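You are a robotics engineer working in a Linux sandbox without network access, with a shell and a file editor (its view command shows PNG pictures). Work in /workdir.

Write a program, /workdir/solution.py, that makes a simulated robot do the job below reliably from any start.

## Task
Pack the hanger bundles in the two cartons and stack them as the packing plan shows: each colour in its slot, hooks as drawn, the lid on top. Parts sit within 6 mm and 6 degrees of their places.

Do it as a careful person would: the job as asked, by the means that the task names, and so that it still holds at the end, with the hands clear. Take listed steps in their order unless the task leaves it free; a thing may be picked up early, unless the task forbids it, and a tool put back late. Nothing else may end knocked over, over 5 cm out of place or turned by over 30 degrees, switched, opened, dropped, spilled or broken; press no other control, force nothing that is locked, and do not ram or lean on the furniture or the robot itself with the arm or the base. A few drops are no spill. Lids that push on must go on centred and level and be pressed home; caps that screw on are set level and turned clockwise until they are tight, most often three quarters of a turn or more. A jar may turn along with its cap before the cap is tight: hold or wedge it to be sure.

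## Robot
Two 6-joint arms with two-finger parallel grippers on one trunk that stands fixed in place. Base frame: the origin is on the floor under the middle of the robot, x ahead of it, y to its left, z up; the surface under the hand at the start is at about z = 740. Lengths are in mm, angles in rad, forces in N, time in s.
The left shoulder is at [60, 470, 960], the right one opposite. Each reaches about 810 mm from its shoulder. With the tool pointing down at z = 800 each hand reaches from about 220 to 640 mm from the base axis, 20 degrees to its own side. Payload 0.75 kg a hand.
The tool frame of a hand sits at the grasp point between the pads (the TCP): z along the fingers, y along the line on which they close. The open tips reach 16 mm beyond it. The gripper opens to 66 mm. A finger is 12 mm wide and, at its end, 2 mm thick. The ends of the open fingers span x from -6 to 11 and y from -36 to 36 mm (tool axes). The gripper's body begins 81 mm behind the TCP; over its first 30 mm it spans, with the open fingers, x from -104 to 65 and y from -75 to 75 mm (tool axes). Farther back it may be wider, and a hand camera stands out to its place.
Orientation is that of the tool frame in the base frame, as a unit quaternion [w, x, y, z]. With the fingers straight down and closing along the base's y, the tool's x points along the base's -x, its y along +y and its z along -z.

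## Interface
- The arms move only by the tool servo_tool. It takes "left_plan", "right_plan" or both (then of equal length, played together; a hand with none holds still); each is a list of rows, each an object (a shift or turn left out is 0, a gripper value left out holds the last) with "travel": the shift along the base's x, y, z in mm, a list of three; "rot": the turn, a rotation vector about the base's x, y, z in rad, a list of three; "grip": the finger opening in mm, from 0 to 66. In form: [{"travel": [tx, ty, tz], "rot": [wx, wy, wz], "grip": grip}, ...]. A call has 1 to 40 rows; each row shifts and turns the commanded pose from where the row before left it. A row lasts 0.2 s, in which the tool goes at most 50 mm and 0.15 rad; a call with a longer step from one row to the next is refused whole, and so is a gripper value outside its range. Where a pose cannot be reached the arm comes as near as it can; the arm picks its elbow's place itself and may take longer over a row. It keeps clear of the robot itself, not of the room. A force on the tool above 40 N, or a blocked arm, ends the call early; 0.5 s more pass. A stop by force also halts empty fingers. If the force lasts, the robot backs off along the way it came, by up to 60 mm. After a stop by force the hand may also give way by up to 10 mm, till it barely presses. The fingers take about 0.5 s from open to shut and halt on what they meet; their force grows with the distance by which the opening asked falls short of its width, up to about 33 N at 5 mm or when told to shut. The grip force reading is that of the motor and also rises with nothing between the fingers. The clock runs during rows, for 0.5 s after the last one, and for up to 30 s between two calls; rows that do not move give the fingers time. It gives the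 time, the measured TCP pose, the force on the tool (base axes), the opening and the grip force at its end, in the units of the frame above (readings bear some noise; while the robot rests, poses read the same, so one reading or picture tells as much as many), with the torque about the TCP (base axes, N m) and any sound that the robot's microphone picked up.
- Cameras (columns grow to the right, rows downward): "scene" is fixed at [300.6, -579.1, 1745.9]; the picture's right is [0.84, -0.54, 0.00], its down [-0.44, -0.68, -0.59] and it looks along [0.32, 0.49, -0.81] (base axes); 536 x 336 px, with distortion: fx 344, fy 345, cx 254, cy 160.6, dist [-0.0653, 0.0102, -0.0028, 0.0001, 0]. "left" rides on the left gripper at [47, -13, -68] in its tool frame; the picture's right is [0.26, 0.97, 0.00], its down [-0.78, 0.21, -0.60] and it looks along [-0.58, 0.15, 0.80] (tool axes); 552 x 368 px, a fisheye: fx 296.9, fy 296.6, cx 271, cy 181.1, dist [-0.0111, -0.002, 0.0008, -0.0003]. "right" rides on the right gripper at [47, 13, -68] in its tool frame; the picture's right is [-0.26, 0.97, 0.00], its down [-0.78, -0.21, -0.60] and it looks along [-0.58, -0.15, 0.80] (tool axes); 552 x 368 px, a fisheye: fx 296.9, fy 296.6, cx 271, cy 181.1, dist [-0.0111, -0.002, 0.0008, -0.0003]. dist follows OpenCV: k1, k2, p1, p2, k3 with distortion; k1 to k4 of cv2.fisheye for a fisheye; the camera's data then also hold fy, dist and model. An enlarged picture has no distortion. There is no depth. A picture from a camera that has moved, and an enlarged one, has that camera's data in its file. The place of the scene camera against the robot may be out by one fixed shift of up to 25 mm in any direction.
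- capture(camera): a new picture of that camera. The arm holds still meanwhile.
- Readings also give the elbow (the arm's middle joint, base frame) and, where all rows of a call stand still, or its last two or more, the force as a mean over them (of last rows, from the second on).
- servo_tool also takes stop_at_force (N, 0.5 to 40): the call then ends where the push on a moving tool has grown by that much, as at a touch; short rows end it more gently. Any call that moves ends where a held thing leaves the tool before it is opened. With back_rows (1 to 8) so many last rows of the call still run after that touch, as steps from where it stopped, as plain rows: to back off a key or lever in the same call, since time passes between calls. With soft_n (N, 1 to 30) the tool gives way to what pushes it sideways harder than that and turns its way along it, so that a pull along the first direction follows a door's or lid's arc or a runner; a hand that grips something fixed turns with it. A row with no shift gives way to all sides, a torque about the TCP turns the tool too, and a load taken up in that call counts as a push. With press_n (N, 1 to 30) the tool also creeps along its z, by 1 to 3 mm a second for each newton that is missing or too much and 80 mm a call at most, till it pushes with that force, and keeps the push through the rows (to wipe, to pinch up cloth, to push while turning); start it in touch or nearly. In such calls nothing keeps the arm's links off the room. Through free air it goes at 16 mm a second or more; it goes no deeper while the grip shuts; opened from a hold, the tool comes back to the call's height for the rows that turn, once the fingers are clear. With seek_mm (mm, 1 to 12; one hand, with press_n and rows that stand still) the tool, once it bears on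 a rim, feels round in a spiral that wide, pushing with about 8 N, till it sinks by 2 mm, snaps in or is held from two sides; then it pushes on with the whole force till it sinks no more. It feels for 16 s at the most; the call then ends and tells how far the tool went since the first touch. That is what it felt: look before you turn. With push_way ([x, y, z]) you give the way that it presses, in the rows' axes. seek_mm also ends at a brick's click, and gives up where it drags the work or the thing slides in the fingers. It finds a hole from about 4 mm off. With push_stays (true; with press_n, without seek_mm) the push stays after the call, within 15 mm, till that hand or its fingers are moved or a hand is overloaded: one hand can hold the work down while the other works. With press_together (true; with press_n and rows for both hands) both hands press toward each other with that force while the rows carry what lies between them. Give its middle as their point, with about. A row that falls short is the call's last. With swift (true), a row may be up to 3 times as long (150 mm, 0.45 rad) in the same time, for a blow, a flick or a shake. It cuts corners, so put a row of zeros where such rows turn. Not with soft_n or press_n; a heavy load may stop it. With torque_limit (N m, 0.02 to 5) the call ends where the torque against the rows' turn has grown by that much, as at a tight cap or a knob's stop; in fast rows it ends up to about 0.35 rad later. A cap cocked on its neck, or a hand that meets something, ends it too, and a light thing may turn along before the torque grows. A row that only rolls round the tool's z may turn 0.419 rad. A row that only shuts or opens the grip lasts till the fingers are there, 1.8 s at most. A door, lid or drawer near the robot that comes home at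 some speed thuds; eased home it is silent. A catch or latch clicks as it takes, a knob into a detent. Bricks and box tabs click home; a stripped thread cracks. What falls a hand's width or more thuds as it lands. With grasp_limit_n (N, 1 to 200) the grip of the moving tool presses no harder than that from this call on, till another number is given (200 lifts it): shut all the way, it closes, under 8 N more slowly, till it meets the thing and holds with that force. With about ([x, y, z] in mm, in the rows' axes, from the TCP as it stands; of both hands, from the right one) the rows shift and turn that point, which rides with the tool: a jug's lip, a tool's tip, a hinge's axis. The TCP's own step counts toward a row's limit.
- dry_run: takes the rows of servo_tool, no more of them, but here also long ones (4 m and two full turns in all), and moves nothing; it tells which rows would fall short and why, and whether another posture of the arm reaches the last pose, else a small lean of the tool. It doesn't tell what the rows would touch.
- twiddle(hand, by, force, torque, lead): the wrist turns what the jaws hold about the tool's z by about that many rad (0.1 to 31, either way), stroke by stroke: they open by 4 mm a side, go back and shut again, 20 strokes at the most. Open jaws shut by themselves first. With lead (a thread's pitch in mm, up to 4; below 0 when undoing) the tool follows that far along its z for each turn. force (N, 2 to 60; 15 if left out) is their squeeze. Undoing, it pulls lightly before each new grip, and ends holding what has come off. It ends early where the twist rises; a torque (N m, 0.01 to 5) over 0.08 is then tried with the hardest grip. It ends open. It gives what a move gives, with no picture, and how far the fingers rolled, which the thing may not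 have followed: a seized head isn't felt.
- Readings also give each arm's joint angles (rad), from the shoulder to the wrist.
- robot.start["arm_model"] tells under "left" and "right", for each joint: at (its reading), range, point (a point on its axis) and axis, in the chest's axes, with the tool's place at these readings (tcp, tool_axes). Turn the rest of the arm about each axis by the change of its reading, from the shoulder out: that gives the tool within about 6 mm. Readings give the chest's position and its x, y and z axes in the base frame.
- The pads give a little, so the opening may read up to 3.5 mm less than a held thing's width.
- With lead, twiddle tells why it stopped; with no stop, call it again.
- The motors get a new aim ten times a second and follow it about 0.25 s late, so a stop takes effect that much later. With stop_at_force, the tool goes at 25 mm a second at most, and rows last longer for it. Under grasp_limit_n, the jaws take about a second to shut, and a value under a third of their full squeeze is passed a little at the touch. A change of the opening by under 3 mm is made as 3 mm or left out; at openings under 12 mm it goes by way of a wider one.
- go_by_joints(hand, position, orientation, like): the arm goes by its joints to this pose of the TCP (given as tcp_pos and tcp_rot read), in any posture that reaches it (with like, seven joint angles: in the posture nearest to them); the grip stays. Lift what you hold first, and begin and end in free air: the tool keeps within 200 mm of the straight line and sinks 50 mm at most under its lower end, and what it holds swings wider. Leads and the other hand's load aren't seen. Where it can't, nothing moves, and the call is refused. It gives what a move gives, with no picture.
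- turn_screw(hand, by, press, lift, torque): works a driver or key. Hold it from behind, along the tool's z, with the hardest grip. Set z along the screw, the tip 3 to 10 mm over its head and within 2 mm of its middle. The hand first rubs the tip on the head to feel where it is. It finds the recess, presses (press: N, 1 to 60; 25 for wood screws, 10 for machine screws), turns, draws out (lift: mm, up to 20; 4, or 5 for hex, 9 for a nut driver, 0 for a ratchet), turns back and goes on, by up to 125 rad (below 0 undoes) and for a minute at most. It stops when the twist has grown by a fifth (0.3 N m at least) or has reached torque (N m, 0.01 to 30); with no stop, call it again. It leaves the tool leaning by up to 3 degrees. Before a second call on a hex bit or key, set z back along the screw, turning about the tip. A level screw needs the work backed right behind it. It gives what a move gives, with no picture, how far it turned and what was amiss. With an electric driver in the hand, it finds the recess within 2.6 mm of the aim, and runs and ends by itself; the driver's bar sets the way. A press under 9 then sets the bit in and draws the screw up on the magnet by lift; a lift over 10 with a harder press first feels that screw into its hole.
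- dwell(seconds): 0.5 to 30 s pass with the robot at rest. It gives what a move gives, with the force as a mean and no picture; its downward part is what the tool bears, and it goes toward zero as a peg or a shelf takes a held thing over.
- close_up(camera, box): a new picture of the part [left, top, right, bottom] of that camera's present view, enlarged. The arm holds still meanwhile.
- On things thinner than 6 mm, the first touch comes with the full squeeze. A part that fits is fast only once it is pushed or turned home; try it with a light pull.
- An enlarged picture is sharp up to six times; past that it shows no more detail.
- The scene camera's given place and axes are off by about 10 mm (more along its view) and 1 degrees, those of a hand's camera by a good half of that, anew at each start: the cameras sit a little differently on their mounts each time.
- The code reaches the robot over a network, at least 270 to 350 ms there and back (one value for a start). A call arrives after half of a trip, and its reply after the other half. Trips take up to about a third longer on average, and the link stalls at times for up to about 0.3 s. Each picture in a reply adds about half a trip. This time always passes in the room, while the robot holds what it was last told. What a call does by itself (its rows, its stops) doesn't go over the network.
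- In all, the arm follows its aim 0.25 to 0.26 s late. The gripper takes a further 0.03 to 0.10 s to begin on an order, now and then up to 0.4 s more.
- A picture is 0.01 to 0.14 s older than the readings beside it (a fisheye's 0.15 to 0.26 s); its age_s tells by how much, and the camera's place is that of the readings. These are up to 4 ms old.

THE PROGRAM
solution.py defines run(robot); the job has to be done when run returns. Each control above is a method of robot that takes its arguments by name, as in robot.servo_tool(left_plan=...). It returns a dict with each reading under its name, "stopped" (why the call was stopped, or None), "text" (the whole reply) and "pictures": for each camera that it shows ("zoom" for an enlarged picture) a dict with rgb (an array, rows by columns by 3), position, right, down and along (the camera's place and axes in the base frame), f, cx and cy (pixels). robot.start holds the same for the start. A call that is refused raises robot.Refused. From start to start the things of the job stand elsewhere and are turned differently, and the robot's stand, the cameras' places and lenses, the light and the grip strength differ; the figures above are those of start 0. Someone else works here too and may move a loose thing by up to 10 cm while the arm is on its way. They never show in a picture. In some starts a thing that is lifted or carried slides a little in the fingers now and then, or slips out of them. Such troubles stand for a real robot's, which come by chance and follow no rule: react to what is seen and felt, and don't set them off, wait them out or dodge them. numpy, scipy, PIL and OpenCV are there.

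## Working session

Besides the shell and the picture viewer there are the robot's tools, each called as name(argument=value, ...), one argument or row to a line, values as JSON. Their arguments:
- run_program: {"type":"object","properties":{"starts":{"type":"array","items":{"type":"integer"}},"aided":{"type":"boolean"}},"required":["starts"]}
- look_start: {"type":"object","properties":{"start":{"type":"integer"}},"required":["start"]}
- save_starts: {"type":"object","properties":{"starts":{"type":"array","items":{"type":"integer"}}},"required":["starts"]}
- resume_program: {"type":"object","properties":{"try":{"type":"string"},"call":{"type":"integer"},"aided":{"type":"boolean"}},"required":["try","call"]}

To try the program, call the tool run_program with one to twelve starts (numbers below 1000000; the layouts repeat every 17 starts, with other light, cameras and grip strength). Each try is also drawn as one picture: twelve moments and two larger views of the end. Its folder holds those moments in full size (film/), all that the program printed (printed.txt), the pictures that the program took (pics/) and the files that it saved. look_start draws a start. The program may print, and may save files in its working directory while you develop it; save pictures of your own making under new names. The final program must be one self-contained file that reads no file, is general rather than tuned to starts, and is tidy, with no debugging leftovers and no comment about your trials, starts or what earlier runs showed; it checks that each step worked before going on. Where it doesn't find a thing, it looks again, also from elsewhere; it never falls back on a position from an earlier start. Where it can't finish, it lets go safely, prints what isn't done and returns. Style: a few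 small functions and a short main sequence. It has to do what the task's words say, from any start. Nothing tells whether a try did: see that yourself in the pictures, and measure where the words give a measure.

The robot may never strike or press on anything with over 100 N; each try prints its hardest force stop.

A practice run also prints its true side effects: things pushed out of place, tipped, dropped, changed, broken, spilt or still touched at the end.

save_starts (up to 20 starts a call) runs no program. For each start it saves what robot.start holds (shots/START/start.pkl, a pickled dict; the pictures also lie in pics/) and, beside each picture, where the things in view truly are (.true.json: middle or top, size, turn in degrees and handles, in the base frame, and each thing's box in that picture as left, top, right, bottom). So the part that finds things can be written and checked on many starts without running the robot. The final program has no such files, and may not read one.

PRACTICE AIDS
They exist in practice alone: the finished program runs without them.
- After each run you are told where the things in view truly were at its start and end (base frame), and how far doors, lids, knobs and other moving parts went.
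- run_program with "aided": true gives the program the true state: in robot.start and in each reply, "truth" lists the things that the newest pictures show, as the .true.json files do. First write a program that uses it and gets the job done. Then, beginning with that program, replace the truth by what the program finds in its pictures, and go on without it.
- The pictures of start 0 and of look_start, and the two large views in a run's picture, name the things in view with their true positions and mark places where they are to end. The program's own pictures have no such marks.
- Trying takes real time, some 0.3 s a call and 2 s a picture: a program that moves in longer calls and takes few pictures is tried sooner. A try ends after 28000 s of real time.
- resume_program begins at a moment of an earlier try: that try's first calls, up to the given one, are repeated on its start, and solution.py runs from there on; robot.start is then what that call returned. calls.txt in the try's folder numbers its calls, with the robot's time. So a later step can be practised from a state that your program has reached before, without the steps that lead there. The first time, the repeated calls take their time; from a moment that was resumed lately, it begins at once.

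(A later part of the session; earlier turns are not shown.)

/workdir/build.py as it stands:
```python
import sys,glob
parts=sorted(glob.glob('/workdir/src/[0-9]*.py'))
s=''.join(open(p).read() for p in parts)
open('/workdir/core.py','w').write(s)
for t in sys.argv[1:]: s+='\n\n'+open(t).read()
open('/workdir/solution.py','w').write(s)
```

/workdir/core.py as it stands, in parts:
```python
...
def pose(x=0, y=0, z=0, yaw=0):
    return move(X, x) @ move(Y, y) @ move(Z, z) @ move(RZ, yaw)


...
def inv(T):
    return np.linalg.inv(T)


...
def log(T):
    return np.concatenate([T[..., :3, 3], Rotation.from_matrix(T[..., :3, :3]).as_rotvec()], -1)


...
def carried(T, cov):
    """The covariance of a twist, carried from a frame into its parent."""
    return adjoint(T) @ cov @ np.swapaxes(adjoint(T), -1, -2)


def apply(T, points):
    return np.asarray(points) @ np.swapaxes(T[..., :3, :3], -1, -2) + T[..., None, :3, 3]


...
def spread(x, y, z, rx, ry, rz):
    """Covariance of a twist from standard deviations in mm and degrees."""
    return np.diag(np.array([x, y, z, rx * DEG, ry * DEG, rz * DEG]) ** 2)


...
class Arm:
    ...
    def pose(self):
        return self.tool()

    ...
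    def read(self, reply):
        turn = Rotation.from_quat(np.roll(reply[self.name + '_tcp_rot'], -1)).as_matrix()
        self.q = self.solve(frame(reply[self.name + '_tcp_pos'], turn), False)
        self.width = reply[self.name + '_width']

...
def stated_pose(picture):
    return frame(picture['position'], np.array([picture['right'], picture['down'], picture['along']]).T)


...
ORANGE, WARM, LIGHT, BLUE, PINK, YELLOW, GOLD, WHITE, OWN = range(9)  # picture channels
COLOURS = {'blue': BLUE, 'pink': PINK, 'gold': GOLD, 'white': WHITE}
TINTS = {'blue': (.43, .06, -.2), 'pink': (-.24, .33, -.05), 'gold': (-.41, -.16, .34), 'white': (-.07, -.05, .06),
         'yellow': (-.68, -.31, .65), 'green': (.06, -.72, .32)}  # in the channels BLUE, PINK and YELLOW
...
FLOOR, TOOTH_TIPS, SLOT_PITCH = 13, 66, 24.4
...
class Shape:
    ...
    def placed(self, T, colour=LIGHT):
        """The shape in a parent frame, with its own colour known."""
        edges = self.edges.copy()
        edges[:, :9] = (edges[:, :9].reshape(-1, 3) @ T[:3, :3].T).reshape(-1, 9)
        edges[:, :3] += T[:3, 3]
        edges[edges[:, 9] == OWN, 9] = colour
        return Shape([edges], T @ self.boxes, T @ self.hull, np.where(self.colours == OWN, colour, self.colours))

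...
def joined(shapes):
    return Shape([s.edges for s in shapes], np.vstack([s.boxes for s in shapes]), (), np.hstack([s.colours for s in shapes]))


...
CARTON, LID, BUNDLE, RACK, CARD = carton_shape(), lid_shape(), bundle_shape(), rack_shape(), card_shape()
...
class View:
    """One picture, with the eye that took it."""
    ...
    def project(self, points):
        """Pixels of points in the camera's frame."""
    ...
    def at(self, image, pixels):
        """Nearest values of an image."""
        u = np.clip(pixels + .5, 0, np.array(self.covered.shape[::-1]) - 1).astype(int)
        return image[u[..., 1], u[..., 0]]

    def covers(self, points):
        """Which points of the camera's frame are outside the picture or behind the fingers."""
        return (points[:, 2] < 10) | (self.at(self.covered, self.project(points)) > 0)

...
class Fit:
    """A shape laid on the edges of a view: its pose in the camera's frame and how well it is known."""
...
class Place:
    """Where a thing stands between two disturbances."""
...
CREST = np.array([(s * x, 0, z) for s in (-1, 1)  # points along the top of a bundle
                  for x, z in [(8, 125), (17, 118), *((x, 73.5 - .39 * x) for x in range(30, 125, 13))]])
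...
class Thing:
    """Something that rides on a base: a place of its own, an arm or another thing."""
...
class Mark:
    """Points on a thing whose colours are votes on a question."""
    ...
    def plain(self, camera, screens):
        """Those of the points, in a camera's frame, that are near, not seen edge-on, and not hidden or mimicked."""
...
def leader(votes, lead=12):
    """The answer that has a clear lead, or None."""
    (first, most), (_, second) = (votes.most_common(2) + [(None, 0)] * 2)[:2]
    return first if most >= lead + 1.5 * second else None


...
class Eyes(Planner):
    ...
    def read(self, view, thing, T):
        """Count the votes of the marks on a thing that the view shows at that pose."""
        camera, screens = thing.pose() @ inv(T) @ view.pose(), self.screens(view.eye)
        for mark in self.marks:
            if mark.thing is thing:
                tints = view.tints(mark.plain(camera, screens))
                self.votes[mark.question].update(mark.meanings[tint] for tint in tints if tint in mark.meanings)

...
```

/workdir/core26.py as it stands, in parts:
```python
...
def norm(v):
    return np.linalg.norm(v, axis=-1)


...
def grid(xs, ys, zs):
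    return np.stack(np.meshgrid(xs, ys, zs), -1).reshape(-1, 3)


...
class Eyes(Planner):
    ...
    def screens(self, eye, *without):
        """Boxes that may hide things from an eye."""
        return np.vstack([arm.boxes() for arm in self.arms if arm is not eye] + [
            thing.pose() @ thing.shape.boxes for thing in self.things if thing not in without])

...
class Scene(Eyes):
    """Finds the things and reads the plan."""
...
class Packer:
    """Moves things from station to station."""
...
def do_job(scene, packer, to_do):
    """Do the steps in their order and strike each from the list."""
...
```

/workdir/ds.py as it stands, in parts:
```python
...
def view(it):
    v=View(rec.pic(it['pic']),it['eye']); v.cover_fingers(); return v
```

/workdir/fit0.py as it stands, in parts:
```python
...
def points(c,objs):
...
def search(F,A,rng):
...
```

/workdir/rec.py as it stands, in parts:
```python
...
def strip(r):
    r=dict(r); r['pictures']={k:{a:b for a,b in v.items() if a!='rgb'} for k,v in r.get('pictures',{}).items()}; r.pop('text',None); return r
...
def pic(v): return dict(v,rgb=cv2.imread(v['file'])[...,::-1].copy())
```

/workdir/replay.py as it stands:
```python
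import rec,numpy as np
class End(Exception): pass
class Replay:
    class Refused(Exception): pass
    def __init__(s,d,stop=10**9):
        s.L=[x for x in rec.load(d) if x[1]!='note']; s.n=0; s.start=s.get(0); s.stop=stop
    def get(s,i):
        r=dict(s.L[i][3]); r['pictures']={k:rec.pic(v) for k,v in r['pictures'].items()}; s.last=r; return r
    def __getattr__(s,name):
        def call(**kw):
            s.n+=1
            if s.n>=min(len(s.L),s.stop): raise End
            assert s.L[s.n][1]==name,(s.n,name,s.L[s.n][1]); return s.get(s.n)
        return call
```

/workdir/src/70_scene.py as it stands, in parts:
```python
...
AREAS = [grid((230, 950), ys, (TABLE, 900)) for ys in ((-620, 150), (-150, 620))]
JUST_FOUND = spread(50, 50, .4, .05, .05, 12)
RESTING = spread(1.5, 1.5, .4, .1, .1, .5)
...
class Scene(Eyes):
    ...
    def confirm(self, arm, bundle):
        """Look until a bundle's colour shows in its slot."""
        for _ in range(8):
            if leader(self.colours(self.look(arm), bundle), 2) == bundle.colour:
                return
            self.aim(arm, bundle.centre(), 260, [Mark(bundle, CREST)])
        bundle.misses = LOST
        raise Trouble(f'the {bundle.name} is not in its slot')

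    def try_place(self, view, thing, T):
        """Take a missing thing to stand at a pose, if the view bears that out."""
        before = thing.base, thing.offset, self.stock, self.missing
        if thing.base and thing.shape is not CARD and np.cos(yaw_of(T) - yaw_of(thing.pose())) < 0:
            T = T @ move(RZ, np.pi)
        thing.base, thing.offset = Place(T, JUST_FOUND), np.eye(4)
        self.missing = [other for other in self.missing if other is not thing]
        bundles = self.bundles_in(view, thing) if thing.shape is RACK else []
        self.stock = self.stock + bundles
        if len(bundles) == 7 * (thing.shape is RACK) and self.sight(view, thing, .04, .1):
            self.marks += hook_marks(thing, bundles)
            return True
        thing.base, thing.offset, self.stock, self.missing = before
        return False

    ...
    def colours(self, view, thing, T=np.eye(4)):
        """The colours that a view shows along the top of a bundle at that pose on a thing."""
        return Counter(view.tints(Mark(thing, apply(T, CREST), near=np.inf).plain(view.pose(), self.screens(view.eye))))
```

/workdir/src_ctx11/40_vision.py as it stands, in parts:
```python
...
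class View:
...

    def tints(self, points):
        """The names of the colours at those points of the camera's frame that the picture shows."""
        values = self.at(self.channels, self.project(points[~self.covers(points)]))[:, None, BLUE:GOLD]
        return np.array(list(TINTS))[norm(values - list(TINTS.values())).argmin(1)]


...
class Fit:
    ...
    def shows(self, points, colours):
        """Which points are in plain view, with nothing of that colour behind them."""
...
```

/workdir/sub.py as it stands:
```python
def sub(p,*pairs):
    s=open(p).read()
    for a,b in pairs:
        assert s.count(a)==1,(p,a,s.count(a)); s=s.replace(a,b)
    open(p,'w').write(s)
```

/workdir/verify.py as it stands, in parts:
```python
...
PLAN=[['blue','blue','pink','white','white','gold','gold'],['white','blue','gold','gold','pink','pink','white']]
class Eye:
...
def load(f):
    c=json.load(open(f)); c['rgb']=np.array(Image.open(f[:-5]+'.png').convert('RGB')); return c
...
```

```bash
cd /workdir && export OMP_NUM_THREADS=1 && cat > t101.py <<'EOF'
"""after-placing pictures: own-colour share, channel medians and edge fit of each slot, filled or not"""
import rec,sys,pickle,re
from core import *
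from verify import Eye,PLAN
rows=[]
for d in sys.argv[2:]:
    L=rec.load(d); log_=open(d+'/log.txt').read().splitlines()
    ns=[int(l.split()[0]) for l in log_ if re.search(r'after \d+ calls',l)]
    goals=[l for l in log_ if '-> ' in l]
    for n in ns:
        g=[l for l in goals if int(l.split()[0])<n][-1]
        if 'GOAL' not in g: continue
        cap=[x for x in L if x[0]==n and x[1]=='capture'][0]; c=rec.pic(list(cap[3]['pictures'].values())[0]); name=list(cap[3]['pictures'])[0]
        # calibration: from the last grip note (tool of the stated pose is known) -> register by a fit
        note=[x for x in L if x[0]<=n and x[1]=='note' and x[2][0]=='view'][-1][2]
        v=np.array(g.split('GOAL')[1].split(']')[0].strip(' [').split(),float); tier=int(v[2]>860)
        C=dict(note[8])[('lower carton','upper carton')[tier]]
        slot=int(round(3-apply(inv(C),[v[:3]])[0,1]/SLOT_PITCH))
        truth=[t for t in cap[3]['truth'] if 'bundle' in t['name'] and 'holder' not in t['name']]
        cam=stated_pose(c); view=View(c,Eye(cam))
        slots=[pose(0,(3-k)*SLOT_PITCH,FLOOR) for k in range(7)]
        done=[r[3] for r in rows if r[0]==d and r[2]==tier and r[4]==r[3]]+[slot]
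        shape=joined([CARTON]+[BUNDLE.placed(slots[k],COLOURS[PLAN[tier][k]]) for k in done]); guess=inv(cam)@C
        fit=Fit(view,shape,guess,carried(inv(guess),spread(8,8,8,3.5,3.5,3.5))+spread(4,4,2,.5,.5,1))
        for k in range(7):
            if abs(k-slot)>1: continue
            pts=Mark(Thing('',BUNDLE,Place(fit.pose@slots[k],np.eye(6))),CREST).plain(np.eye(4),fit.pose@shape.boxes)
            pts=pts[~view.covers(pts)] if len(pts) else pts
            rows.append((d,n,tier,slot,k,k in done,PLAN[tier][k],fit.share,view.at(view.channels,view.project(pts)),view.at(view.rgb,view.project(pts))))
pickle.dump(rows,open(sys.argv[1],'wb'))
EOF
python3 t101.py /tmp/g1.pkl runs/026_start{77,83,74,82} runs/025_start{57,59,61} & python3 t101.py /tmp/g2.pkl runs/026_start{92,69,73,67} runs/025_start{62,63,65,66}; wait; cat > /tmp/q.py <<'EOF'
import pickle,numpy as np
np.set_printoptions(precision=2,suppress=True,linewidth=170)
rows=pickle.load(open('/tmp/g1.pkl','rb'))+pickle.load(open('/tmp/g2.pkl','rb'))
for d in dict.fromkeys(r[0] for r in rows):
    o=d[-2:]
    for lab,sel in(('gold',lambda r:r[5] and r[6]=='gold' and r[3]==r[4]),('empty',lambda r:not r[5])):
        R=[r for r in rows if r[0]==d and sel(r) and r[7]>.5 and len(r[8])>2]
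        if not R: continue
        ch=np.vstack([r[8] for r in R]); 
        ratio=[np.median(r[8][:,4]) for r in R]
        o+=f' | {lab} n{len(R)} {np.median(ch[:,3:6],0)} pink {np.percentile(ch[:,4],[10,90])} meds {min(ratio):.2f}..{max(ratio):.2f}'
    print(o)
EOF
python3 /tmp/q.py
```

```text
77 | gold n1 [-0.42 -0.13  0.33] pink [-0.16 -0.12] meds -0.13..-0.13 | empty n11 [-0.38 -0.08  0.28] pink [-0.1  -0.06] meds -0.10..-0.07
83 | gold n1 [-0.41 -0.15  0.34] pink [-0.16 -0.14] meds -0.15..-0.15 | empty n2 [-0.36 -0.09  0.27] pink [-0.1  -0.08] meds -0.09..-0.08
74 | empty n7 [-0.39 -0.1   0.3 ] pink [-0.12  0.06] meds -0.11..-0.07
82 | gold n1 [-0.51 -0.14  0.42] pink [-0.17 -0.13] meds -0.14..-0.14 | empty n8 [-0.44 -0.08  0.33] pink [-0.1  -0.07] meds -0.10..-0.07
57 | gold n2 [-0.5  -0.16  0.41] pink [-0.17 -0.14] meds -0.16..-0.16 | empty n12 [-0.45 -0.07  0.33] pink [-0.09  0.05] meds -0.09..0.10
59 | gold n2 [-0.47 -0.14  0.38] pink [-0.14 -0.12] meds -0.14..-0.13 | empty n5 [-0.42 -0.07  0.3 ] pink [-0.09 -0.05] meds -0.08..-0.06
61 | gold n2 [-0.46 -0.15  0.38] pink [-0.16 -0.13] meds -0.15..-0.14 | empty n10 [-0.45 -0.09  0.34] pink [-0.09 -0.03] meds -0.09..-0.03
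92 | empty n9 [-0.44 -0.05  0.32] pink [-0.07 -0.03] meds -0.06..-0.04
69 | empty n6 [-0.48 -0.09  0.36] pink [-0.11 -0.06] meds -0.10..-0.08
73 | empty n6 [-0.47 -0.08  0.36] pink [-0.09 -0.04] meds -0.09..-0.06
67 | gold n1 [-0.47 -0.18  0.4 ] pink [-0.18 -0.17] meds -0.18..-0.18 | empty n7 [-0.4  -0.1   0.31] pink [-0.12  0.06] meds -0.12..0.02
62 | gold n2 [-0.44 -0.13  0.34] pink [-0.14 -0.11] meds -0.13..-0.13 | empty n6 [-0.42 -0.07  0.3 ] pink [-0.1  -0.05] meds -0.10..-0.06
63 | gold n1 [-0.47 -0.13  0.38] pink [-0.15 -0.11] meds -0.13..-0.13 | empty n8 [-0.43 -0.07  0.31] pink [-0.07 -0.03] meds -0.07..-0.03
65 | empty n10 [-0.36 -0.1   0.28] pink [-0.11  0.1 ] meds -0.11..0.03
66 | gold n3 [-0.43 -0.16  0.36] pink [-0.18 -0.15] meds -0.18..-0.16 | empty n7 [-0.39 -0.1   0.3 ] pink [-0.11 -0.09] meds -0.11..-0.09
```

```bash
cd /workdir && export OMP_NUM_THREADS=1 && cat > t102.py <<'EOF'
"""replay whole runs; in every hand picture near a carton sample the crest of filled and empty slots and the walls"""
from core26 import *
from replay import *
import sys,pickle
WALLS=np.vstack([grid((-133,133),range(-80,81,20),(100,130)),grid(range(-120,121,20),(-86,86),(100,130))])
class S(Scene):
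    on=False
    def vals(s,view,thing,P):
        p=Mark(thing,P).plain(view.pose(),s.screens(view.eye)); p=p[~view.covers(p)] if len(p) else p
        return view.at(view.channels,view.project(p))
    def confirm(s,arm,bundle):
        s.on=bundle; Scene.confirm(s,arm,bundle); s.on=False
    def look(s,arm):
        view=Scene.look(s,arm)
        b=s.on
        if b and b.base.shape is CARTON:
            C=b.base; w=s.vals(view,C,WALLS); rows.append((d,s.robot.n,b.colour,s.vals(view,b,CREST),w))
            # the same slot as if empty is not available: use the empty neighbours
            for k in range(7):
                T=pose(0,(3-k)*SLOT_PITCH,FLOOR)
                if all(norm((t.offset-T)[:3,3])>10 for t in s.things if t.base is C) and norm((b.offset-T)[:3,3])<55: rows.append((d,s.robot.n,'empty',s.vals(view,C,apply(T,CREST)),w))
        return view
import core26
rows=[]; d=sys.argv[1]
r=Replay(d); s=S(r); p=Packer(s)
try: do_job(s,p,[0]*4)
except (End,AssertionError) as e: print(d,'end',repr(e))
pickle.dump(rows,open(f'/tmp/conf_{d[-2:]}.pkl','wb'))
EOF
(for s in 77 74 82; do python3 t102.py runs/026_start$s; done 2>&1 | tail -4) & (for s in 92 69 73; do python3 t102.py runs/026_start$s; done 2>&1 | tail -4); wait; cat > /tmp/q.py <<'EOF'
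import pickle,numpy as np,glob
np.set_printoptions(precision=2,suppress=True,linewidth=170)
for f in sorted(glob.glob('/tmp/conf_*.pkl')):
    rows=pickle.load(open(f,'rb')); print(f[-6:-4],'counts',[(c[0],len(a),len(w)) for d,n,c,a,w in rows if c!='empty'])
    for lab in('gold','empty'):
        print('  ',lab,np.array([np.median(a[:,4])-np.median(w[:,4]) for d,n,c,a,w in rows if c==lab and len(a) and len(w)]))
EOF
python3 /tmp/q.py
```

```text
the blue bundle has slid in the fingers: trying again
the upper carton is not seen where it should be: trying again
the pink bundle has slid in the fingers: trying again
the white bundle does not go in: trying again
no way to move the lid: trying again
the lower carton is not seen where it should be: trying again
the left arm was stopped: stopped in row 5 (left hand): the held thing left the tool; the commanded pose is now the measured one: trying again
69 counts [('b', 8, 33), ('b', 9, 25), ('p', 9, 26), ('w', 8, 24), ('w', 9, 24), ('g', 9, 27), ('g', 9, 25), ('w', 2, 39), ('b', 2, 41), ('g', 2, 41), ('g', 2, 43), ('p', 2, 44), ('p', 2, 45), ('w', 2, 44)]
   gold [-0.07 -0.07 -0.1  -0.09]
   empty [ 0.   -0.    0.    0.    0.   -0.   -0.01  0.   -0.01 -0.   -0.01 -0.    0.    0.01  0.    0.    0.    0.02  0.    0.02 -0.    0.01]
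73 counts [('b', 7, 23), ('b', 7, 27), ('p', 6, 25), ('w', 7, 23), ('w', 7, 17), ('g', 7, 26), ('g', 6, 26), ('w', 1, 39), ('w', 20, 62), ('b', 2, 39), ('g', 2, 41), ('g', 2, 46), ('p', 2, 45), ('p', 9, 46), ('w', 2, 44)]
   gold [-0.07 -0.08 -0.06 -0.08]
   empty [-0.   -0.   -0.    0.   -0.01  0.    0.01  0.    0.    0.01  0.    0.   -0.    0.03  0.    0.    0.    0.01  0.    0.    0.01  0.01  0.01  0.01]
74 counts [('b', 2, 39), ('b', 2, 40), ('p', 1, 40), ('p', 18, 69), ('w', 2, 40), ('w', 2, 44), ('g', 3, 42), ('g', 19, 50), ('g', 3, 41), ('w', 2, 36), ('b', 4, 27), ('b', 20, 48), ('g', 6, 28), ('g', 6, 30), ('p', 5, 34), ('p', 5, 33), ('w', 8, 27)]
   gold [-0.05 -0.06 -0.06 -0.05 -0.07]
   empty [ 0.01  0.01  0.    0.01  0.02 -0.    0.01 -0.01 -0.    0.   -0.01 -0.   -0.01  0.   -0.   -0.   -0.    0.    0.02  0.01 -0.    0.01  0.    0.01 -0.    0.   -0.  ]
77 counts [('b', 5, 42), ('b', 5, 40), ('p', 5, 39), ('w', 8, 35), ('w', 8, 39), ('g', 9, 32), ('g', 9, 32), ('w', 2, 39), ('b', 2, 41), ('g', 2, 41), ('g', 2, 46), ('p', 2, 47), ('p', 2, 46), ('w', 2, 46)]
   gold [-0.06 -0.06 -0.06 -0.05]
   empty [-0.   -0.    0.    0.01 -0.01 -0.    0.    0.   -0.   -0.   -0.01 -0.    0.    0.    0.01  0.    0.    0.    0.01 -0.    0.    0.  ]
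82 counts [('b', 2, 44), ('b', 5, 41), ('p', 4, 42), ('w', 5, 43), ('w', 7, 42), ('g', 7, 42), ('g', 7, 39), ('w', 2, 38), ('b', 2, 38), ('b', 20, 45), ('g', 2, 37), ('g', 20, 52), ('g', 2, 39), ('p', 2, 40), ('p', 5, 37), ('w', 5, 34)]
   gold [-0.06 -0.05 -0.05 -0.06 -0.05]
   empty [-0.    0.   -0.    0.   -0.01 -0.01 -0.   -0.01 -0.01 -0.   -0.    0.   -0.   -0.   -0.    0.   -0.    0.    0.01  0.   -0.    0.01  0.01  0.01  0.01 -0.01]
92 counts [('g', 2, 53), ('g', 2, 50), ('w', 2, 50), ('w', 5, 45), ('p', 4, 44), ('b', 4, 43), ('b', 19, 65), ('b', 4, 40), ('w', 2, 50), ('p', 2, 48), ('p', 2, 49), ('g', 2, 47), ('g', 2, 46), ('b', 2, 42), ('w', 2, 38)]
   gold [-0.07 -0.07 -0.1  -0.11]
   empty [ 0.01 -0.    0.    0.01  0.    0.01  0.01 -0.   -0.   -0.02 -0.    0.    0.01  0.01 -0.    0.02  0.    0.01 -0.   -0.01 -0.   -0.01  0.  ]
```

```bash
cd /workdir && export OMP_NUM_THREADS=1 && cat > /tmp/ed.py <<'EOF'
from sub import sub
sub('src/40_vision.py',
('''    def tints(self, points):
        """The names of the colours at those points of the camera's frame that the picture shows."""
        values = self.at(self.channels, self.project(points[~self.covers(points)]))[:, None, BLUE:GOLD]
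        return np.array(list(TINTS))[norm(values - list(TINTS.values())).argmin(1)]
''','''    def values(self, points):
        """The channels at those points of the camera's frame that the picture shows."""
        return self.at(self.channels, self.project(points[~self.covers(points)]))

    def tints(self, points):
        """The names of the colours at those points."""
        return np.array(list(TINTS))[norm(self.values(points)[:, None, BLUE:GOLD] - list(TINTS.values())).argmin(1)]
'''))
sub('src/70_scene.py',
('''            if leader(self.colours(self.look(arm), bundle), 2) == bundle.colour:
                return
''','''            view = self.look(arm)
            if leader(self.colours(view, bundle), 2) == bundle.colour and self.stands_out(view, bundle):
                return
'''),
('''    def try_place(self, view, thing, T):''','''    def stands_out(self, view, bundle):
        """Card looks golden too, but a gold bundle is greener than the walls of its carton."""
        if bundle.colour != 'gold' or bundle.base.shape is RACK:
            return True
        crest, walls = (view.values(mark.plain(view.pose(), self.screens(view.eye)))[:, PINK]
                        for mark in (Mark(bundle, CREST), Mark(bundle.base, INNER_WALLS)))
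        return len(walls) > 0 and np.median(crest) < np.median(walls) - .03

    def try_place(self, view, thing, T):'''),
('''JUST_FOUND = spread(''','''INNER_WALLS = np.vstack([grid((-133, 133), range(-80, 81, 20), (100, 130)), grid(range(-120, 121, 20), (-86, 86), (100, 130))])
JUST_FOUND = spread('''))
sub('src/70_scene.py',
('''INNER_WALLS = np.vstack([grid((-133, 133), range(-80, 81, 20), (100, 130)), grid(range(-120, 121, 20), (-86, 86), (100, 130))])
''','''INNER_WALLS = np.vstack([grid((-133, 133), range(-80, 81, 20), (100, 130)),
                         grid(range(-120, 121, 20), (-86, 86), (100, 130))])
'''))
EOF
PYTHONPATH=. python3 /tmp/ed.py; cat > t103.py <<'EOF'
"""true offsets of packed bundles from their slots, from the last truth that lists them with their carton"""
import rec,sys,glob,numpy as np
np.set_printoptions(precision=1,suppress=True,linewidth=170)
A=[]
for d in sorted(sum((glob.glob(f'runs/{p}*') for p in sys.argv[1:]),[])):
    last={}
    for n,name,kw,r in rec.load(d):
        if name=='note' or 'truth' not in r: continue
        for tier,key in enumerate(('yellow','green')):
            C=[t for t in r['truth'] if key in t['name']]
            if not C or C[0]['tilt']>1: continue
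            C=C[0]; a=np.radians(C['yaw']); R=np.array([[np.cos(a),np.sin(a),0],[-np.sin(a),np.cos(a),0],[0,0,1]])
            for t in r['truth']:
                if 'hanger' in t['name']:
                    e=R@(np.array(t['centre'])-C['centre']); k=round(3-e[1]/24.4)
                    if abs(e[0])<30 and 0<=k<7 and abs(e[2])<8: last[tier,k]=np.r_[e[0],e[1]-(3-k)*24.4,e[2]-.5,(t['yaw']-C['yaw']+180)%360-180,t['tilt']]
    E=np.array(list(last.values())); A.append(E); print(d[-11:],len(E),abs(E).max(0),np.linalg.norm(E[:,:3],axis=1).max().round(1))
A=np.vstack(A); print(len(A),A.mean(0),A.std(0),np.percentile(np.linalg.norm(A[:,:3],axis=1),[50,90,99,100]))
EOF
python3 t103.py 023 024 025 026
```

```text
023_start51 14 [2.  2.2 0.5 1.  0. ] 2.5
023_start52 13 [2.3 2.2 0.5 0.  0. ] 2.4
023_start53 13 [2.7 2.2 0.5 0.  0. ] 3.2
023_start54 13 [3.1 1.2 0.5 1.  0. ] 3.2
023_start55 13 [2.  1.2 0.5 1.  0. ] 2.4
023_start56 13 [2.3 1.2 0.5 0.  0. ] 2.6
023_start64 13 [3.  1.2 0.5 1.  0. ] 3.1
023_start75 13 [3.4 1.7 0.5 1.  0. ] 3.4
024_start46 6 [3.7 1.7 0.5 1.  0. ] 3.8
024_start50 3 [4.7 1.9 0.5 0.  0. ] 4.8
024_start54 6 [4.4 0.8 0.5 1.  0. ] 4.5
024_start56 6 [2.4 1.2 0.5 1.  0. ] 2.5
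025_start57 13 [4.6 2.3 0.5 1.  0. ] 5.2
025_start59 13 [3.3 2.2 0.5 1.  0. ] 3.3
025_start60 6 [3.  1.8 0.5 1.  0. ] 3.6
025_start61 13 [2.1 1.6 0.5 0.  0. ] 2.3
025_start62 13 [2.  2.2 0.5 0.  0. ] 2.5
025_start63 13 [2.1 1.8 0.5 1.  0. ] 2.2
025_start65 13 [3.  2.2 0.5 1.  0. ] 3.0
025_start66 13 [2.8 3.1 0.5 1.  0. ] 3.6
026_start67 13 [3.6 1.8 0.5 0.  0. ] 3.7
026_start69 13 [3.  1.8 0.5 1.  0. ] 3.0
026_start73 13 [2.3 1.2 0.5 1.  0. ] 2.6
026_start74 13 [2.6 1.9 0.5 1.  0. ] 3.0
026_start77 13 [4.  2.2 0.5 1.  0. ] 4.1
026_start82 14 [3.  2.2 0.5 0.  0. ] 3.3
026_start83 13 [3.  1.4 0.5 0.  0. ] 3.3
026_start92 13 [3.4 2.  0.5 1.  0. ] 3.5
328 [ 0.   0.   0.5 -0.1  0. ] [1.5 1.  0.  0.4 0. ] [1.5 2.8 4.  5.2]
```

```bash
cd /workdir && export OMP_NUM_THREADS=1 && python3 build.py && python3 - <<'EOF'
# exercise the new check on recorded pictures before spending a batch on it
import core26,core,sys
from replay import *
from core26 import *
class S(Scene):
    def confirm(s,arm,bundle):
        s.b=bundle; Scene.confirm(s,arm,bundle); s.b=None
        if s.robot.n>230: raise End
    b=None
    def look(s,arm):
        v=Scene.look(s,arm)
        if s.b and s.b.colour=='gold':
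            v.values=lambda p:core.View.values(v,p); core.RACK=RACK; print(s.robot.n,core.Scene.stands_out(s,v,s.b))
        return v
r=Replay('runs/026_start92'); s=S(r)
try: do_job(s,Packer(s),[0]*4)
except End: pass
EOF
cp solution.py final_b.py
```

```text
131 True
171 True
```

run_program(
  starts=[111,112,113,114,115,116,117,118,119,120,121,126],
)

```text
start 111: the program ran to its end; ended at 1406 s after 715 calls; force stops 0; side effects: none; picture: runs/028_start111/film.png
truly, at the start (base frame, mm): yellow banded carton middle [572.0, -22.0, 816.0], turned -165.0 degrees; green banded carton middle [705.0, -400.0, 816.0], turned -81.0 degrees; carton lid middle [694.0, 310.0, 765.0], turned -91.0 degrees; gold hanger bundle middle [422.0, -299.0, 808.0], turned -92.0 degrees; gold hanger bundle middle [419.0, 275.0, 808.0], turned -96.0 degrees; white hanger bundle middle [509.0, -302.0, 808.0], turned -92.0 degrees; white hanger bundle middle [505.0, 266.0, 808.0], turned 84.0 degrees; pink hanger bundle middle [361.0, 281.0, 808.0], turned -96.0 degrees; blue hanger bundle middle [364.0, -296.0, 808.0], turned -92.0 degrees; blue hanger bundle middle [480.0, -301.0, 808.0], turned -92.0 degrees; white hanger bundle middle [448.0, 272.0, 808.0], turned -96.0 degrees; pink hanger bundle middle [538.0, -303.0, 808.0], turned -92.0 degrees; pink hanger bundle middle [534.0, 264.0, 808.0], turned -96.0 degrees; gold hanger bundle middle [390.0, 278.0, 808.0], turned 84.0 degrees; gold hanger bundle middle [451.0, -300.0, 808.0], turned 88.0 degrees; blue hanger bundle middle [477.0, 269.0, 808.0], turned -96.0 degrees
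truly, at the end (base frame, mm): yellow banded carton middle [405.0, -13.0, 816.0], turned -91.0 degrees; green banded carton middle [404.0, -12.0, 960.0], turned -91.0 degrees; carton lid middle [403.0, -11.0, 1039.0], turned -91.0 degrees
the white bundle has slid in the fingers: trying again
the white bundle has slid in the fingers: trying again

start 112: the program ran to its end; ended at 1217 s after 615 calls; force stops 0; side effects: none; picture: runs/028_start112/film.png
truly, at the start (base frame, mm): yellow banded carton middle [601.0, 156.0, 816.0], turned -177.0 degrees; green banded carton middle [650.0, -288.0, 816.0], turned -113.0 degrees; carton lid middle [574.0, 460.0, 765.0], turned -89.0 degrees; gold hanger bundle middle [339.0, -177.0, 808.0], turned -98.0 degrees; gold hanger bundle middle [317.0, 417.0, 808.0], turned -91.0 degrees; white hanger bundle middle [425.0, -189.0, 808.0], turned -98.0 degrees; white hanger bundle middle [404.0, 416.0, 808.0], turned 89.0 degrees; pink hanger bundle middle [259.0, 418.0, 808.0], turned -91.0 degrees; blue hanger bundle middle [281.0, -169.0, 808.0], turned -98.0 degrees; blue hanger bundle middle [396.0, -185.0, 808.0], turned -98.0 degrees; white hanger bundle middle [346.0, 417.0, 808.0], turned -91.0 degrees; pink hanger bundle middle [453.0, -194.0, 808.0], turned -98.0 degrees; pink hanger bundle middle [433.0, 416.0, 808.0], turned -91.0 degrees; gold hanger bundle middle [288.0, 417.0, 808.0], turned 89.0 degrees; gold hanger bundle middle [367.0, -181.0, 808.0], turned 82.0 degrees; blue hanger bundle middle [375.0, 417.0, 808.0], turned -91.0 degrees
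truly, at the end (base frame, mm): yellow banded carton middle [350.0, 122.0, 816.0], turned -100.0 degrees; green banded carton middle [351.0, 122.0, 960.0], turned -100.0 degrees; carton lid middle [351.0, 124.0, 1039.0], turned 80.0 degrees; bundle holder middle [346.0, 417.0, 766.0], turned -91.0 degrees
the pink bundle has slid in the fingers: trying again
the gold bundle has slid in the fingers: trying again
the white bundle has slid in the fingers: trying again

start 113: the program ran to its end; ended at 1210 s after 632 calls; force stops 0; side effects: none; picture: runs/028_start113/film.png
truly, at the start (base frame, mm): yellow banded carton middle [497.0, 29.0, 816.0], turned 169.0 degrees; green banded carton middle [777.0, -282.0, 816.0], turned -97.0 degrees; carton lid middle [632.0, 383.0, 765.0], turned -90.0 degrees; gold hanger bundle middle [347.0, -346.0, 808.0], turned -89.0 degrees; gold hanger bundle middle [370.0, 353.0, 808.0], turned -87.0 degrees; white hanger bundle middle [434.0, -345.0, 808.0], turned -89.0 degrees; white hanger bundle middle [457.0, 358.0, 808.0], turned 93.0 degrees; pink hanger bundle middle [312.0, 350.0, 808.0], turned -87.0 degrees; blue hanger bundle middle [289.0, -347.0, 808.0], turned -89.0 degrees; blue hanger bundle middle [405.0, -345.0, 808.0], turned -89.0 degrees; white hanger bundle middle [399.0, 354.0, 808.0], turned -87.0 degrees; pink hanger bundle middle [463.0, -345.0, 808.0], turned -89.0 degrees; pink hanger bundle middle [486.0, 359.0, 808.0], turned -87.0 degrees; gold hanger bundle middle [341.0, 351.0, 808.0], turned 93.0 degrees; gold hanger bundle middle [376.0, -346.0, 808.0], turned 91.0 degrees; blue hanger bundle middle [428.0, 356.0, 808.0], turned -87.0 degrees
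truly, at the end (base frame, mm): yellow banded carton middle [350.0, 41.0, 816.0], turned 90.0 degrees; green banded carton middle [351.0, 41.0, 960.0], turned 90.0 degrees; carton lid middle [351.0, 39.0, 1039.0], turned -90.0 degrees; bundle holder middle [399.0, 354.0, 766.0], turned -87.0 degrees; bundle holder middle [376.0, -346.0, 766.0], turned -89.0 degrees
the blue bundle has slid in the fingers: trying again

start 114: the program ran to its end; ended at 1031 s after 524 calls; force stops 0; side effects: none; picture: runs/028_start114/film.png
truly, at the start (base frame, mm): yellow banded carton middle [566.0, 101.0, 816.0], turned 80.0 degrees; green banded carton middle [668.0, -238.0, 816.0], turned -60.0 degrees; carton lid middle [606.0, 447.0, 765.0], turned -84.0 degrees; gold hanger bundle middle [346.0, -233.0, 808.0], turned -98.0 degrees; gold hanger bundle middle [328.0, 404.0, 808.0], turned -84.0 degrees; white hanger bundle middle [432.0, -246.0, 808.0], turned -98.0 degrees; white hanger bundle middle [415.0, 413.0, 808.0], turned 96.0 degrees; pink hanger bundle middle [270.0, 397.0, 808.0], turned -84.0 degrees; blue hanger bundle middle [288.0, -225.0, 808.0], turned -98.0 degrees; blue hanger bundle middle [403.0, -242.0, 808.0], turned -98.0 degrees; white hanger bundle middle [357.0, 407.0, 808.0], turned -84.0 degrees; pink hanger bundle middle [461.0, -250.0, 808.0], turned -98.0 degrees; pink hanger bundle middle [443.0, 416.0, 808.0], turned -84.0 degrees; gold hanger bundle middle [299.0, 400.0, 808.0], turned 96.0 degrees; gold hanger bundle middle [375.0, -238.0, 808.0], turned 82.0 degrees; blue hanger bundle middle [386.0, 410.0, 808.0], turned -84.0 degrees
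truly, at the end (base frame, mm): yellow banded carton middle [322.0, 64.0, 816.0], turned -91.0 degrees; green banded carton middle [323.0, 64.0, 960.0], turned -91.0 degrees; carton lid middle [323.0, 63.0, 1039.0], turned -91.0 degrees; bundle holder middle [357.0, 407.0, 766.0], turned -84.0 degrees
the gold bundle has slid in the fingers: trying again

start 115: the program ran to its end; ended at 1094 s after 597 calls; force stops 0; side effects: none; picture: runs/028_start115/film.png
truly, at the start (base frame, mm): yellow banded carton middle [583.0, -12.0, 816.0], turned -174.0 degrees; green banded carton middle [780.0, -328.0, 816.0], turned 30.0 degrees; carton lid middle [641.0, 287.0, 765.0], turned -90.0 degrees; gold hanger bundle middle [410.0, -335.0, 808.0], turned -84.0 degrees; gold hanger bundle middle [382.0, 299.0, 808.0], turned -92.0 degrees; white hanger bundle middle [497.0, -326.0, 808.0], turned -84.0 degrees; white hanger bundle middle [469.0, 296.0, 808.0], turned 88.0 degrees; pink hanger bundle middle [324.0, 301.0, 808.0], turned -92.0 degrees; blue hanger bundle middle [353.0, -341.0, 808.0], turned -84.0 degrees; blue hanger bundle middle [468.0, -329.0, 808.0], turned -84.0 degrees; white hanger bundle middle [411.0, 298.0, 808.0], turned -92.0 degrees; pink hanger bundle middle [526.0, -323.0, 808.0], turned -84.0 degrees; pink hanger bundle middle [498.0, 295.0, 808.0], turned -92.0 degrees; gold hanger bundle middle [353.0, 300.0, 808.0], turned 88.0 degrees; gold hanger bundle middle [439.0, -332.0, 808.0], turned 96.0 degrees; blue hanger bundle middle [440.0, 297.0, 808.0], turned -92.0 degrees
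truly, at the end (base frame, mm): yellow banded carton middle [380.0, 3.0, 816.0], turned -90.0 degrees; green banded carton middle [380.0, 3.0, 960.0], turned -90.0 degrees; carton lid middle [380.0, 2.0, 1039.0], turned -90.0 degrees; bundle holder middle [411.0, 298.0, 766.0], turned -92.0 degrees; bundle holder middle [439.0, -332.0, 766.0], turned -84.0 degrees

start 116: the program ran to its end; ended at 903 s after 485 calls; force stops 0; side effects: none; picture: runs/028_start116/film.png
truly, at the start (base frame, mm): yellow banded carton middle [517.0, 49.0, 816.0], turned -5.0 degrees; green banded carton middle [706.0, -291.0, 816.0], turned 129.0 degrees; carton lid middle [648.0, 386.0, 765.0], turned -88.0 degrees; gold hanger bundle middle [370.0, -300.0, 808.0], turned -94.0 degrees; gold hanger bundle middle [374.0, 407.0, 808.0], turned -97.0 degrees; white hanger bundle middle [457.0, -306.0, 808.0], turned -94.0 degrees; white hanger bundle middle [461.0, 397.0, 808.0], turned 83.0 degrees; pink hanger bundle middle [317.0, 414.0, 808.0], turned -97.0 degrees; blue hanger bundle middle [312.0, -296.0, 808.0], turned -94.0 degrees; blue hanger bundle middle [428.0, -304.0, 808.0], turned -94.0 degrees; white hanger bundle middle [403.0, 404.0, 808.0], turned -97.0 degrees; pink hanger bundle middle [486.0, -308.0, 808.0], turned -94.0 degrees; pink hanger bundle middle [489.0, 394.0, 808.0], turned -97.0 degrees; gold hanger bundle middle [345.0, 411.0, 808.0], turned 83.0 degrees; gold hanger bundle middle [399.0, -302.0, 808.0], turned 86.0 degrees; blue hanger bundle middle [432.0, 401.0, 808.0], turned -97.0 degrees
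truly, at the end (base frame, mm): yellow banded carton middle [366.0, 24.0, 816.0], turned -91.0 degrees; green banded carton middle [366.0, 25.0, 960.0], turned -91.0 degrees; carton lid middle [368.0, 24.0, 1039.0], turned -90.0 degrees; bundle holder middle [403.0, 404.0, 766.0], turned -97.0 degrees

start 117: the program ran to its end; ended at 1854 s after 829 calls; force stops 0; side effects: none; picture: runs/028_start117/film.png
truly, at the start (base frame, mm): yellow banded carton middle [424.0, -28.0, 816.0], turned -36.0 degrees; green banded carton middle [626.0, -378.0, 816.0], turned -92.0 degrees; carton lid middle [597.0, 305.0, 765.0], turned -91.0 degrees; gold hanger bundle middle [307.0, -337.0, 808.0], turned -90.0 degrees; gold hanger bundle middle [321.0, 295.0, 808.0], turned -80.0 degrees; white hanger bundle middle [394.0, -337.0, 808.0], turned -90.0 degrees; white hanger bundle middle [407.0, 310.0, 808.0], turned 100.0 degrees; pink hanger bundle middle [264.0, 285.0, 808.0], turned -80.0 degrees; blue hanger bundle middle [249.0, -337.0, 808.0], turned -90.0 degrees; blue hanger bundle middle [365.0, -337.0, 808.0], turned -90.0 degrees; white hanger bundle middle [350.0, 300.0, 808.0], turned -80.0 degrees; pink hanger bundle middle [423.0, -336.0, 808.0], turned -90.0 degrees; pink hanger bundle middle [435.0, 315.0, 808.0], turned -80.0 degrees; gold hanger bundle middle [292.0, 290.0, 808.0], turned 100.0 degrees; gold hanger bundle middle [336.0, -337.0, 808.0], turned 90.0 degrees; blue hanger bundle middle [378.0, 305.0, 808.0], turned -80.0 degrees
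truly, at the end (base frame, mm): yellow banded carton middle [313.0, -2.0, 816.0], turned 91.0 degrees; green banded carton middle [313.0, -2.0, 960.0], turned 91.0 degrees; carton lid middle [564.0, 218.0, 781.0], turned -72.0 degrees; gold hanger bundle middle [289.0, -1.0, 961.0], turned 91.0 degrees; white hanger bundle middle [242.0, -2.0, 961.0], turned 91.0 degrees; pink hanger bundle middle [362.0, -3.0, 961.0], turned 91.0 degrees; white hanger bundle middle [385.0, 0.0, 961.0], turned 91.0 degrees; pink hanger bundle middle [338.0, 1.0, 961.0], turned 91.0 degrees; gold hanger bundle middle [313.0, -2.0, 961.0], turned 92.0 degrees; blue hanger bundle middle [265.0, -2.0, 961.0], turned 91.0 degrees; bundle holder middle [336.0, -337.0, 766.0], turned -90.0 degrees; bundle holder middle [350.0, 300.0, 766.0], turned -80.0 degrees
the pink bundle does not go in: trying again
the left arm was stopped: stopped in row 10 (left hand): the held thing left the tool; the commanded pose is now the measured one: trying again
the lid is not seen where it should be: trying again
the lid is not seen where it should be: trying again
the lid is not in the hand: trying again
the lid is not seen where it should be: trying again
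the lid is not in the hand: trying again
no way to move the lid: trying again
no way to move the lid: trying again
no way to move the lid: trying again
no way to move the lid: trying again
Not done: putting the lid on (the lid is not in its place)

start 118: the program ran to its end; ended at 900 s after 483 calls; force stops 0; side effects: none; picture: runs/028_start118/film.png
truly, at the start (base frame, mm): yellow banded carton middle [517.0, 75.0, 816.0], turned 5.0 degrees; green banded carton middle [775.0, -243.0, 816.0], turned -88.0 degrees; carton lid middle [640.0, 412.0, 765.0], turned -88.0 degrees; gold hanger bundle middle [391.0, -241.0, 808.0], turned -88.0 degrees; gold hanger bundle middle [353.0, 469.0, 808.0], turned -92.0 degrees; white hanger bundle middle [478.0, -238.0, 808.0], turned -88.0 degrees; white hanger bundle middle [439.0, 466.0, 808.0], turned 88.0 degrees; pink hanger bundle middle [295.0, 471.0, 808.0], turned -92.0 degrees; blue hanger bundle middle [333.0, -242.0, 808.0], turned -88.0 degrees; blue hanger bundle middle [449.0, -239.0, 808.0], turned -88.0 degrees; white hanger bundle middle [381.0, 468.0, 808.0], turned -92.0 degrees; pink hanger bundle middle [507.0, -237.0, 808.0], turned -88.0 degrees; pink hanger bundle middle [468.0, 465.0, 808.0], turned -92.0 degrees; gold hanger bundle middle [324.0, 470.0, 808.0], turned 88.0 degrees; gold hanger bundle middle [420.0, -240.0, 808.0], turned 92.0 degrees; blue hanger bundle middle [410.0, 467.0, 808.0], turned -92.0 degrees
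truly, at the end (base frame, mm): yellow banded carton middle [354.0, 53.0, 816.0], turned -90.0 degrees; green banded carton middle [355.0, 52.0, 960.0], turned -90.0 degrees; carton lid middle [354.0, 54.0, 1039.0], turned -91.0 degrees; bundle holder middle [381.0, 468.0, 766.0], turned -92.0 degrees

start 119: the program ran to its end; ended at 1066 s after 575 calls; force stops 0; side effects: none; picture: runs/028_start119/film.png
truly, at the start (base frame, mm): yellow banded carton middle [590.0, 69.0, 816.0], turned -27.0 degrees; green banded carton middle [795.0, -288.0, 816.0], turned 55.0 degrees; carton lid middle [690.0, 390.0, 765.0], turned -90.0 degrees; gold hanger bundle middle [427.0, -243.0, 808.0], turned -86.0 degrees; gold hanger bundle middle [415.0, 412.0, 808.0], turned -100.0 degrees; white hanger bundle middle [514.0, -236.0, 808.0], turned -86.0 degrees; white hanger bundle middle [501.0, 397.0, 808.0], turned 80.0 degrees; pink hanger bundle middle [358.0, 423.0, 808.0], turned -100.0 degrees; blue hanger bundle middle [370.0, -247.0, 808.0], turned -86.0 degrees; blue hanger bundle middle [485.0, -239.0, 808.0], turned -86.0 degrees; white hanger bundle middle [444.0, 407.0, 808.0], turned -100.0 degrees; pink hanger bundle middle [543.0, -234.0, 808.0], turned -86.0 degrees; pink hanger bundle middle [530.0, 392.0, 808.0], turned -100.0 degrees; gold hanger bundle middle [387.0, 417.0, 808.0], turned 80.0 degrees; gold hanger bundle middle [456.0, -241.0, 808.0], turned 94.0 degrees; blue hanger bundle middle [472.0, 402.0, 808.0], turned -100.0 degrees
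truly, at the end (base frame, mm): yellow banded carton middle [400.0, 57.0, 816.0], turned -91.0 degrees; green banded carton middle [400.0, 57.0, 960.0], turned -91.0 degrees; carton lid middle [400.0, 59.0, 1039.0], turned -91.0 degrees; gold hanger bundle middle [424.0, 57.0, 961.0], turned -91.0 degrees; white hanger bundle middle [473.0, 56.0, 961.0], turned -91.0 degrees; pink hanger bundle middle [352.0, 60.0, 961.0], turned -91.0 degrees; white hanger bundle middle [328.0, 59.0, 961.0], turned -91.0 degrees; pink hanger bundle middle [376.0, 58.0, 961.0], turned -92.0 degrees; gold hanger bundle middle [400.0, 58.0, 961.0], turned -91.0 degrees; blue hanger bundle middle [447.0, 58.0, 961.0], turned -91.0 degrees; bundle holder middle [444.0, 407.0, 766.0], turned -100.0 degrees
the left arm was stopped: stopped in row 5 (left hand): the held thing left the tool; the commanded pose is now the measured one: trying again

start 120: the program ran to its end; ended at 1249 s after 648 calls; force stops 0; side effects: none; picture: runs/028_start120/film.png
truly, at the start (base frame, mm): yellow banded carton middle [410.0, -49.0, 816.0], turned 1.0 degrees; green banded carton middle [675.0, -346.0, 816.0], turned 66.0 degrees; carton lid middle [646.0, 253.0, 765.0], turned -95.0 degrees; gold hanger bundle middle [352.0, -350.0, 808.0], turned -91.0 degrees; gold hanger bundle middle [364.0, 233.0, 808.0], turned -95.0 degrees; white hanger bundle middle [439.0, -352.0, 808.0], turned -91.0 degrees; white hanger bundle middle [450.0, 225.0, 808.0], turned 85.0 degrees; pink hanger bundle middle [306.0, 238.0, 808.0], turned -95.0 degrees; blue hanger bundle middle [294.0, -349.0, 808.0], turned -91.0 degrees; blue hanger bundle middle [410.0, -351.0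, 808.0], turned -91.0 degrees; white hanger bundle middle [393.0, 230.0, 808.0], turned -95.0 degrees; pink hanger bundle middle [468.0, -352.0, 808.0], turned -91.0 degrees; pink hanger bundle middle [479.0, 223.0, 808.0], turned -95.0 degrees; gold hanger bundle middle [335.0, 235.0, 808.0], turned 85.0 degrees; gold hanger bundle middle [381.0, -350.0, 808.0], turned 89.0 degrees; blue hanger bundle middle [422.0, 228.0, 808.0], turned -95.0 degrees
truly, at the end (base frame, mm): yellow banded carton middle [345.0, -61.0, 816.0], turned -90.0 degrees; green banded carton middle [345.0, -60.0, 960.0], turned -90.0 degrees; carton lid middle [346.0, -60.0, 1039.0], turned -90.0 degrees; bundle holder middle [381.0, -350.0, 766.0], turned -91.0 degrees
the pink bundle has slid in the fingers: trying again

start 121: the program ran to its end; ended at 1007 s after 538 calls; force stops 0; side effects: none; picture: runs/028_start121/film.png
truly, at the start (base frame, mm): yellow banded carton middle [460.0, 22.0, 816.0], turned 168.0 degrees; green banded carton middle [752.0, -280.0, 816.0], turned 154.0 degrees; carton lid middle [589.0, 387.0, 765.0], turned -91.0 degrees; gold hanger bundle middle [351.0, -293.0, 808.0], turned -90.0 degrees; gold hanger bundle middle [311.0, 397.0, 808.0], turned -82.0 degrees; white hanger bundle middle [438.0, -294.0, 808.0], turned -90.0 degrees; white hanger bundle middle [397.0, 410.0, 808.0], turned 98.0 degrees; pink hanger bundle middle [253.0, 388.0, 808.0], turned -82.0 degrees; blue hanger bundle middle [293.0, -293.0, 808.0], turned -90.0 degrees; blue hanger bundle middle [409.0, -294.0, 808.0], turned -90.0 degrees; white hanger bundle middle [340.0, 401.0, 808.0], turned -82.0 degrees; pink hanger bundle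 middle [467.0, -294.0, 808.0], turned -90.0 degrees; pink hanger bundle middle [426.0, 414.0, 808.0], turned -82.0 degrees; gold hanger bundle middle [282.0, 393.0, 808.0], turned 98.0 degrees; gold hanger bundle middle [380.0, -293.0, 808.0], turned 90.0 degrees; blue hanger bundle middle [368.0, 405.0, 808.0], turned -82.0 degrees
truly, at the end (base frame, mm): yellow banded carton middle [308.0, 45.0, 816.0], turned 90.0 degrees; green banded carton middle [309.0, 45.0, 960.0], turned 90.0 degrees; carton lid middle [309.0, 47.0, 1039.0], turned -90.0 degrees; bundle holder middle [340.0, 401.0, 766.0], turned -82.0 degrees; bundle holder middle [380.0, -293.0, 766.0], turned -90.0 degrees

start 126: the program ran to its end; ended at 1351 s after 689 calls; force stops 0; side effects: none; picture: runs/028_start126/film.png
truly, at the start (base frame, mm): yellow banded carton middle [660.0, -105.0, 816.0], turned 11.0 degrees; green banded carton middle [688.0, -475.0, 816.0], turned -145.0 degrees; carton lid middle [597.0, 217.0, 765.0], turned -91.0 degrees; gold hanger bundle middle [316.0, -275.0, 808.0], turned -96.0 degrees; gold hanger bundle middle [319.0, 158.0, 808.0], turned -80.0 degrees; white hanger bundle middle [402.0, -283.0, 808.0], turned -96.0 degrees; white hanger bundle middle [405.0, 172.0, 808.0], turned 100.0 degrees; pink hanger bundle middle [262.0, 148.0, 808.0], turned -80.0 degrees; blue hanger bundle middle [258.0, -269.0, 808.0], turned -96.0 degrees; blue hanger bundle middle [373.0, -280.0, 808.0], turned -96.0 degrees; white hanger bundle middle [348.0, 163.0, 808.0], turned -80.0 degrees; pink hanger bundle middle [431.0, -286.0, 808.0], turned -96.0 degrees; pink hanger bundle middle [434.0, 177.0, 808.0], turned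 -80.0 degrees; gold hanger bundle middle [291.0, 153.0, 808.0], turned 100.0 degrees; gold hanger bundle middle [344.0, -277.0, 808.0], turned 84.0 degrees; blue hanger bundle middle [377.0, 168.0, 808.0], turned -80.0 degrees
truly, at the end (base frame, mm): yellow banded carton middle [626.0, -231.0, 816.0], turned -171.0 degrees; green banded carton middle [627.0, -230.0, 960.0], turned -171.0 degrees; carton lid middle [627.0, -229.0, 1039.0], turned -171.0 degrees; gold hanger bundle middle [631.0, -253.0, 961.0], turned -171.0 degrees; white hanger bundle middle [637.0, -301.0, 961.0], turned -171.0 degrees; pink hanger bundle middle [620.0, -182.0, 961.0], turned -171.0 degrees; pink hanger bundle middle [622.0, -207.0, 961.0], turned -171.0 degrees; gold hanger bundle middle [628.0, -230.0, 961.0], turned -171.0 degrees; blue hanger bundle middle [632.0, -279.0, 961.0], turned -171.0 degrees; bundle holder middle [344.0, -277.0, 766.0], turned -96.0 degrees
```

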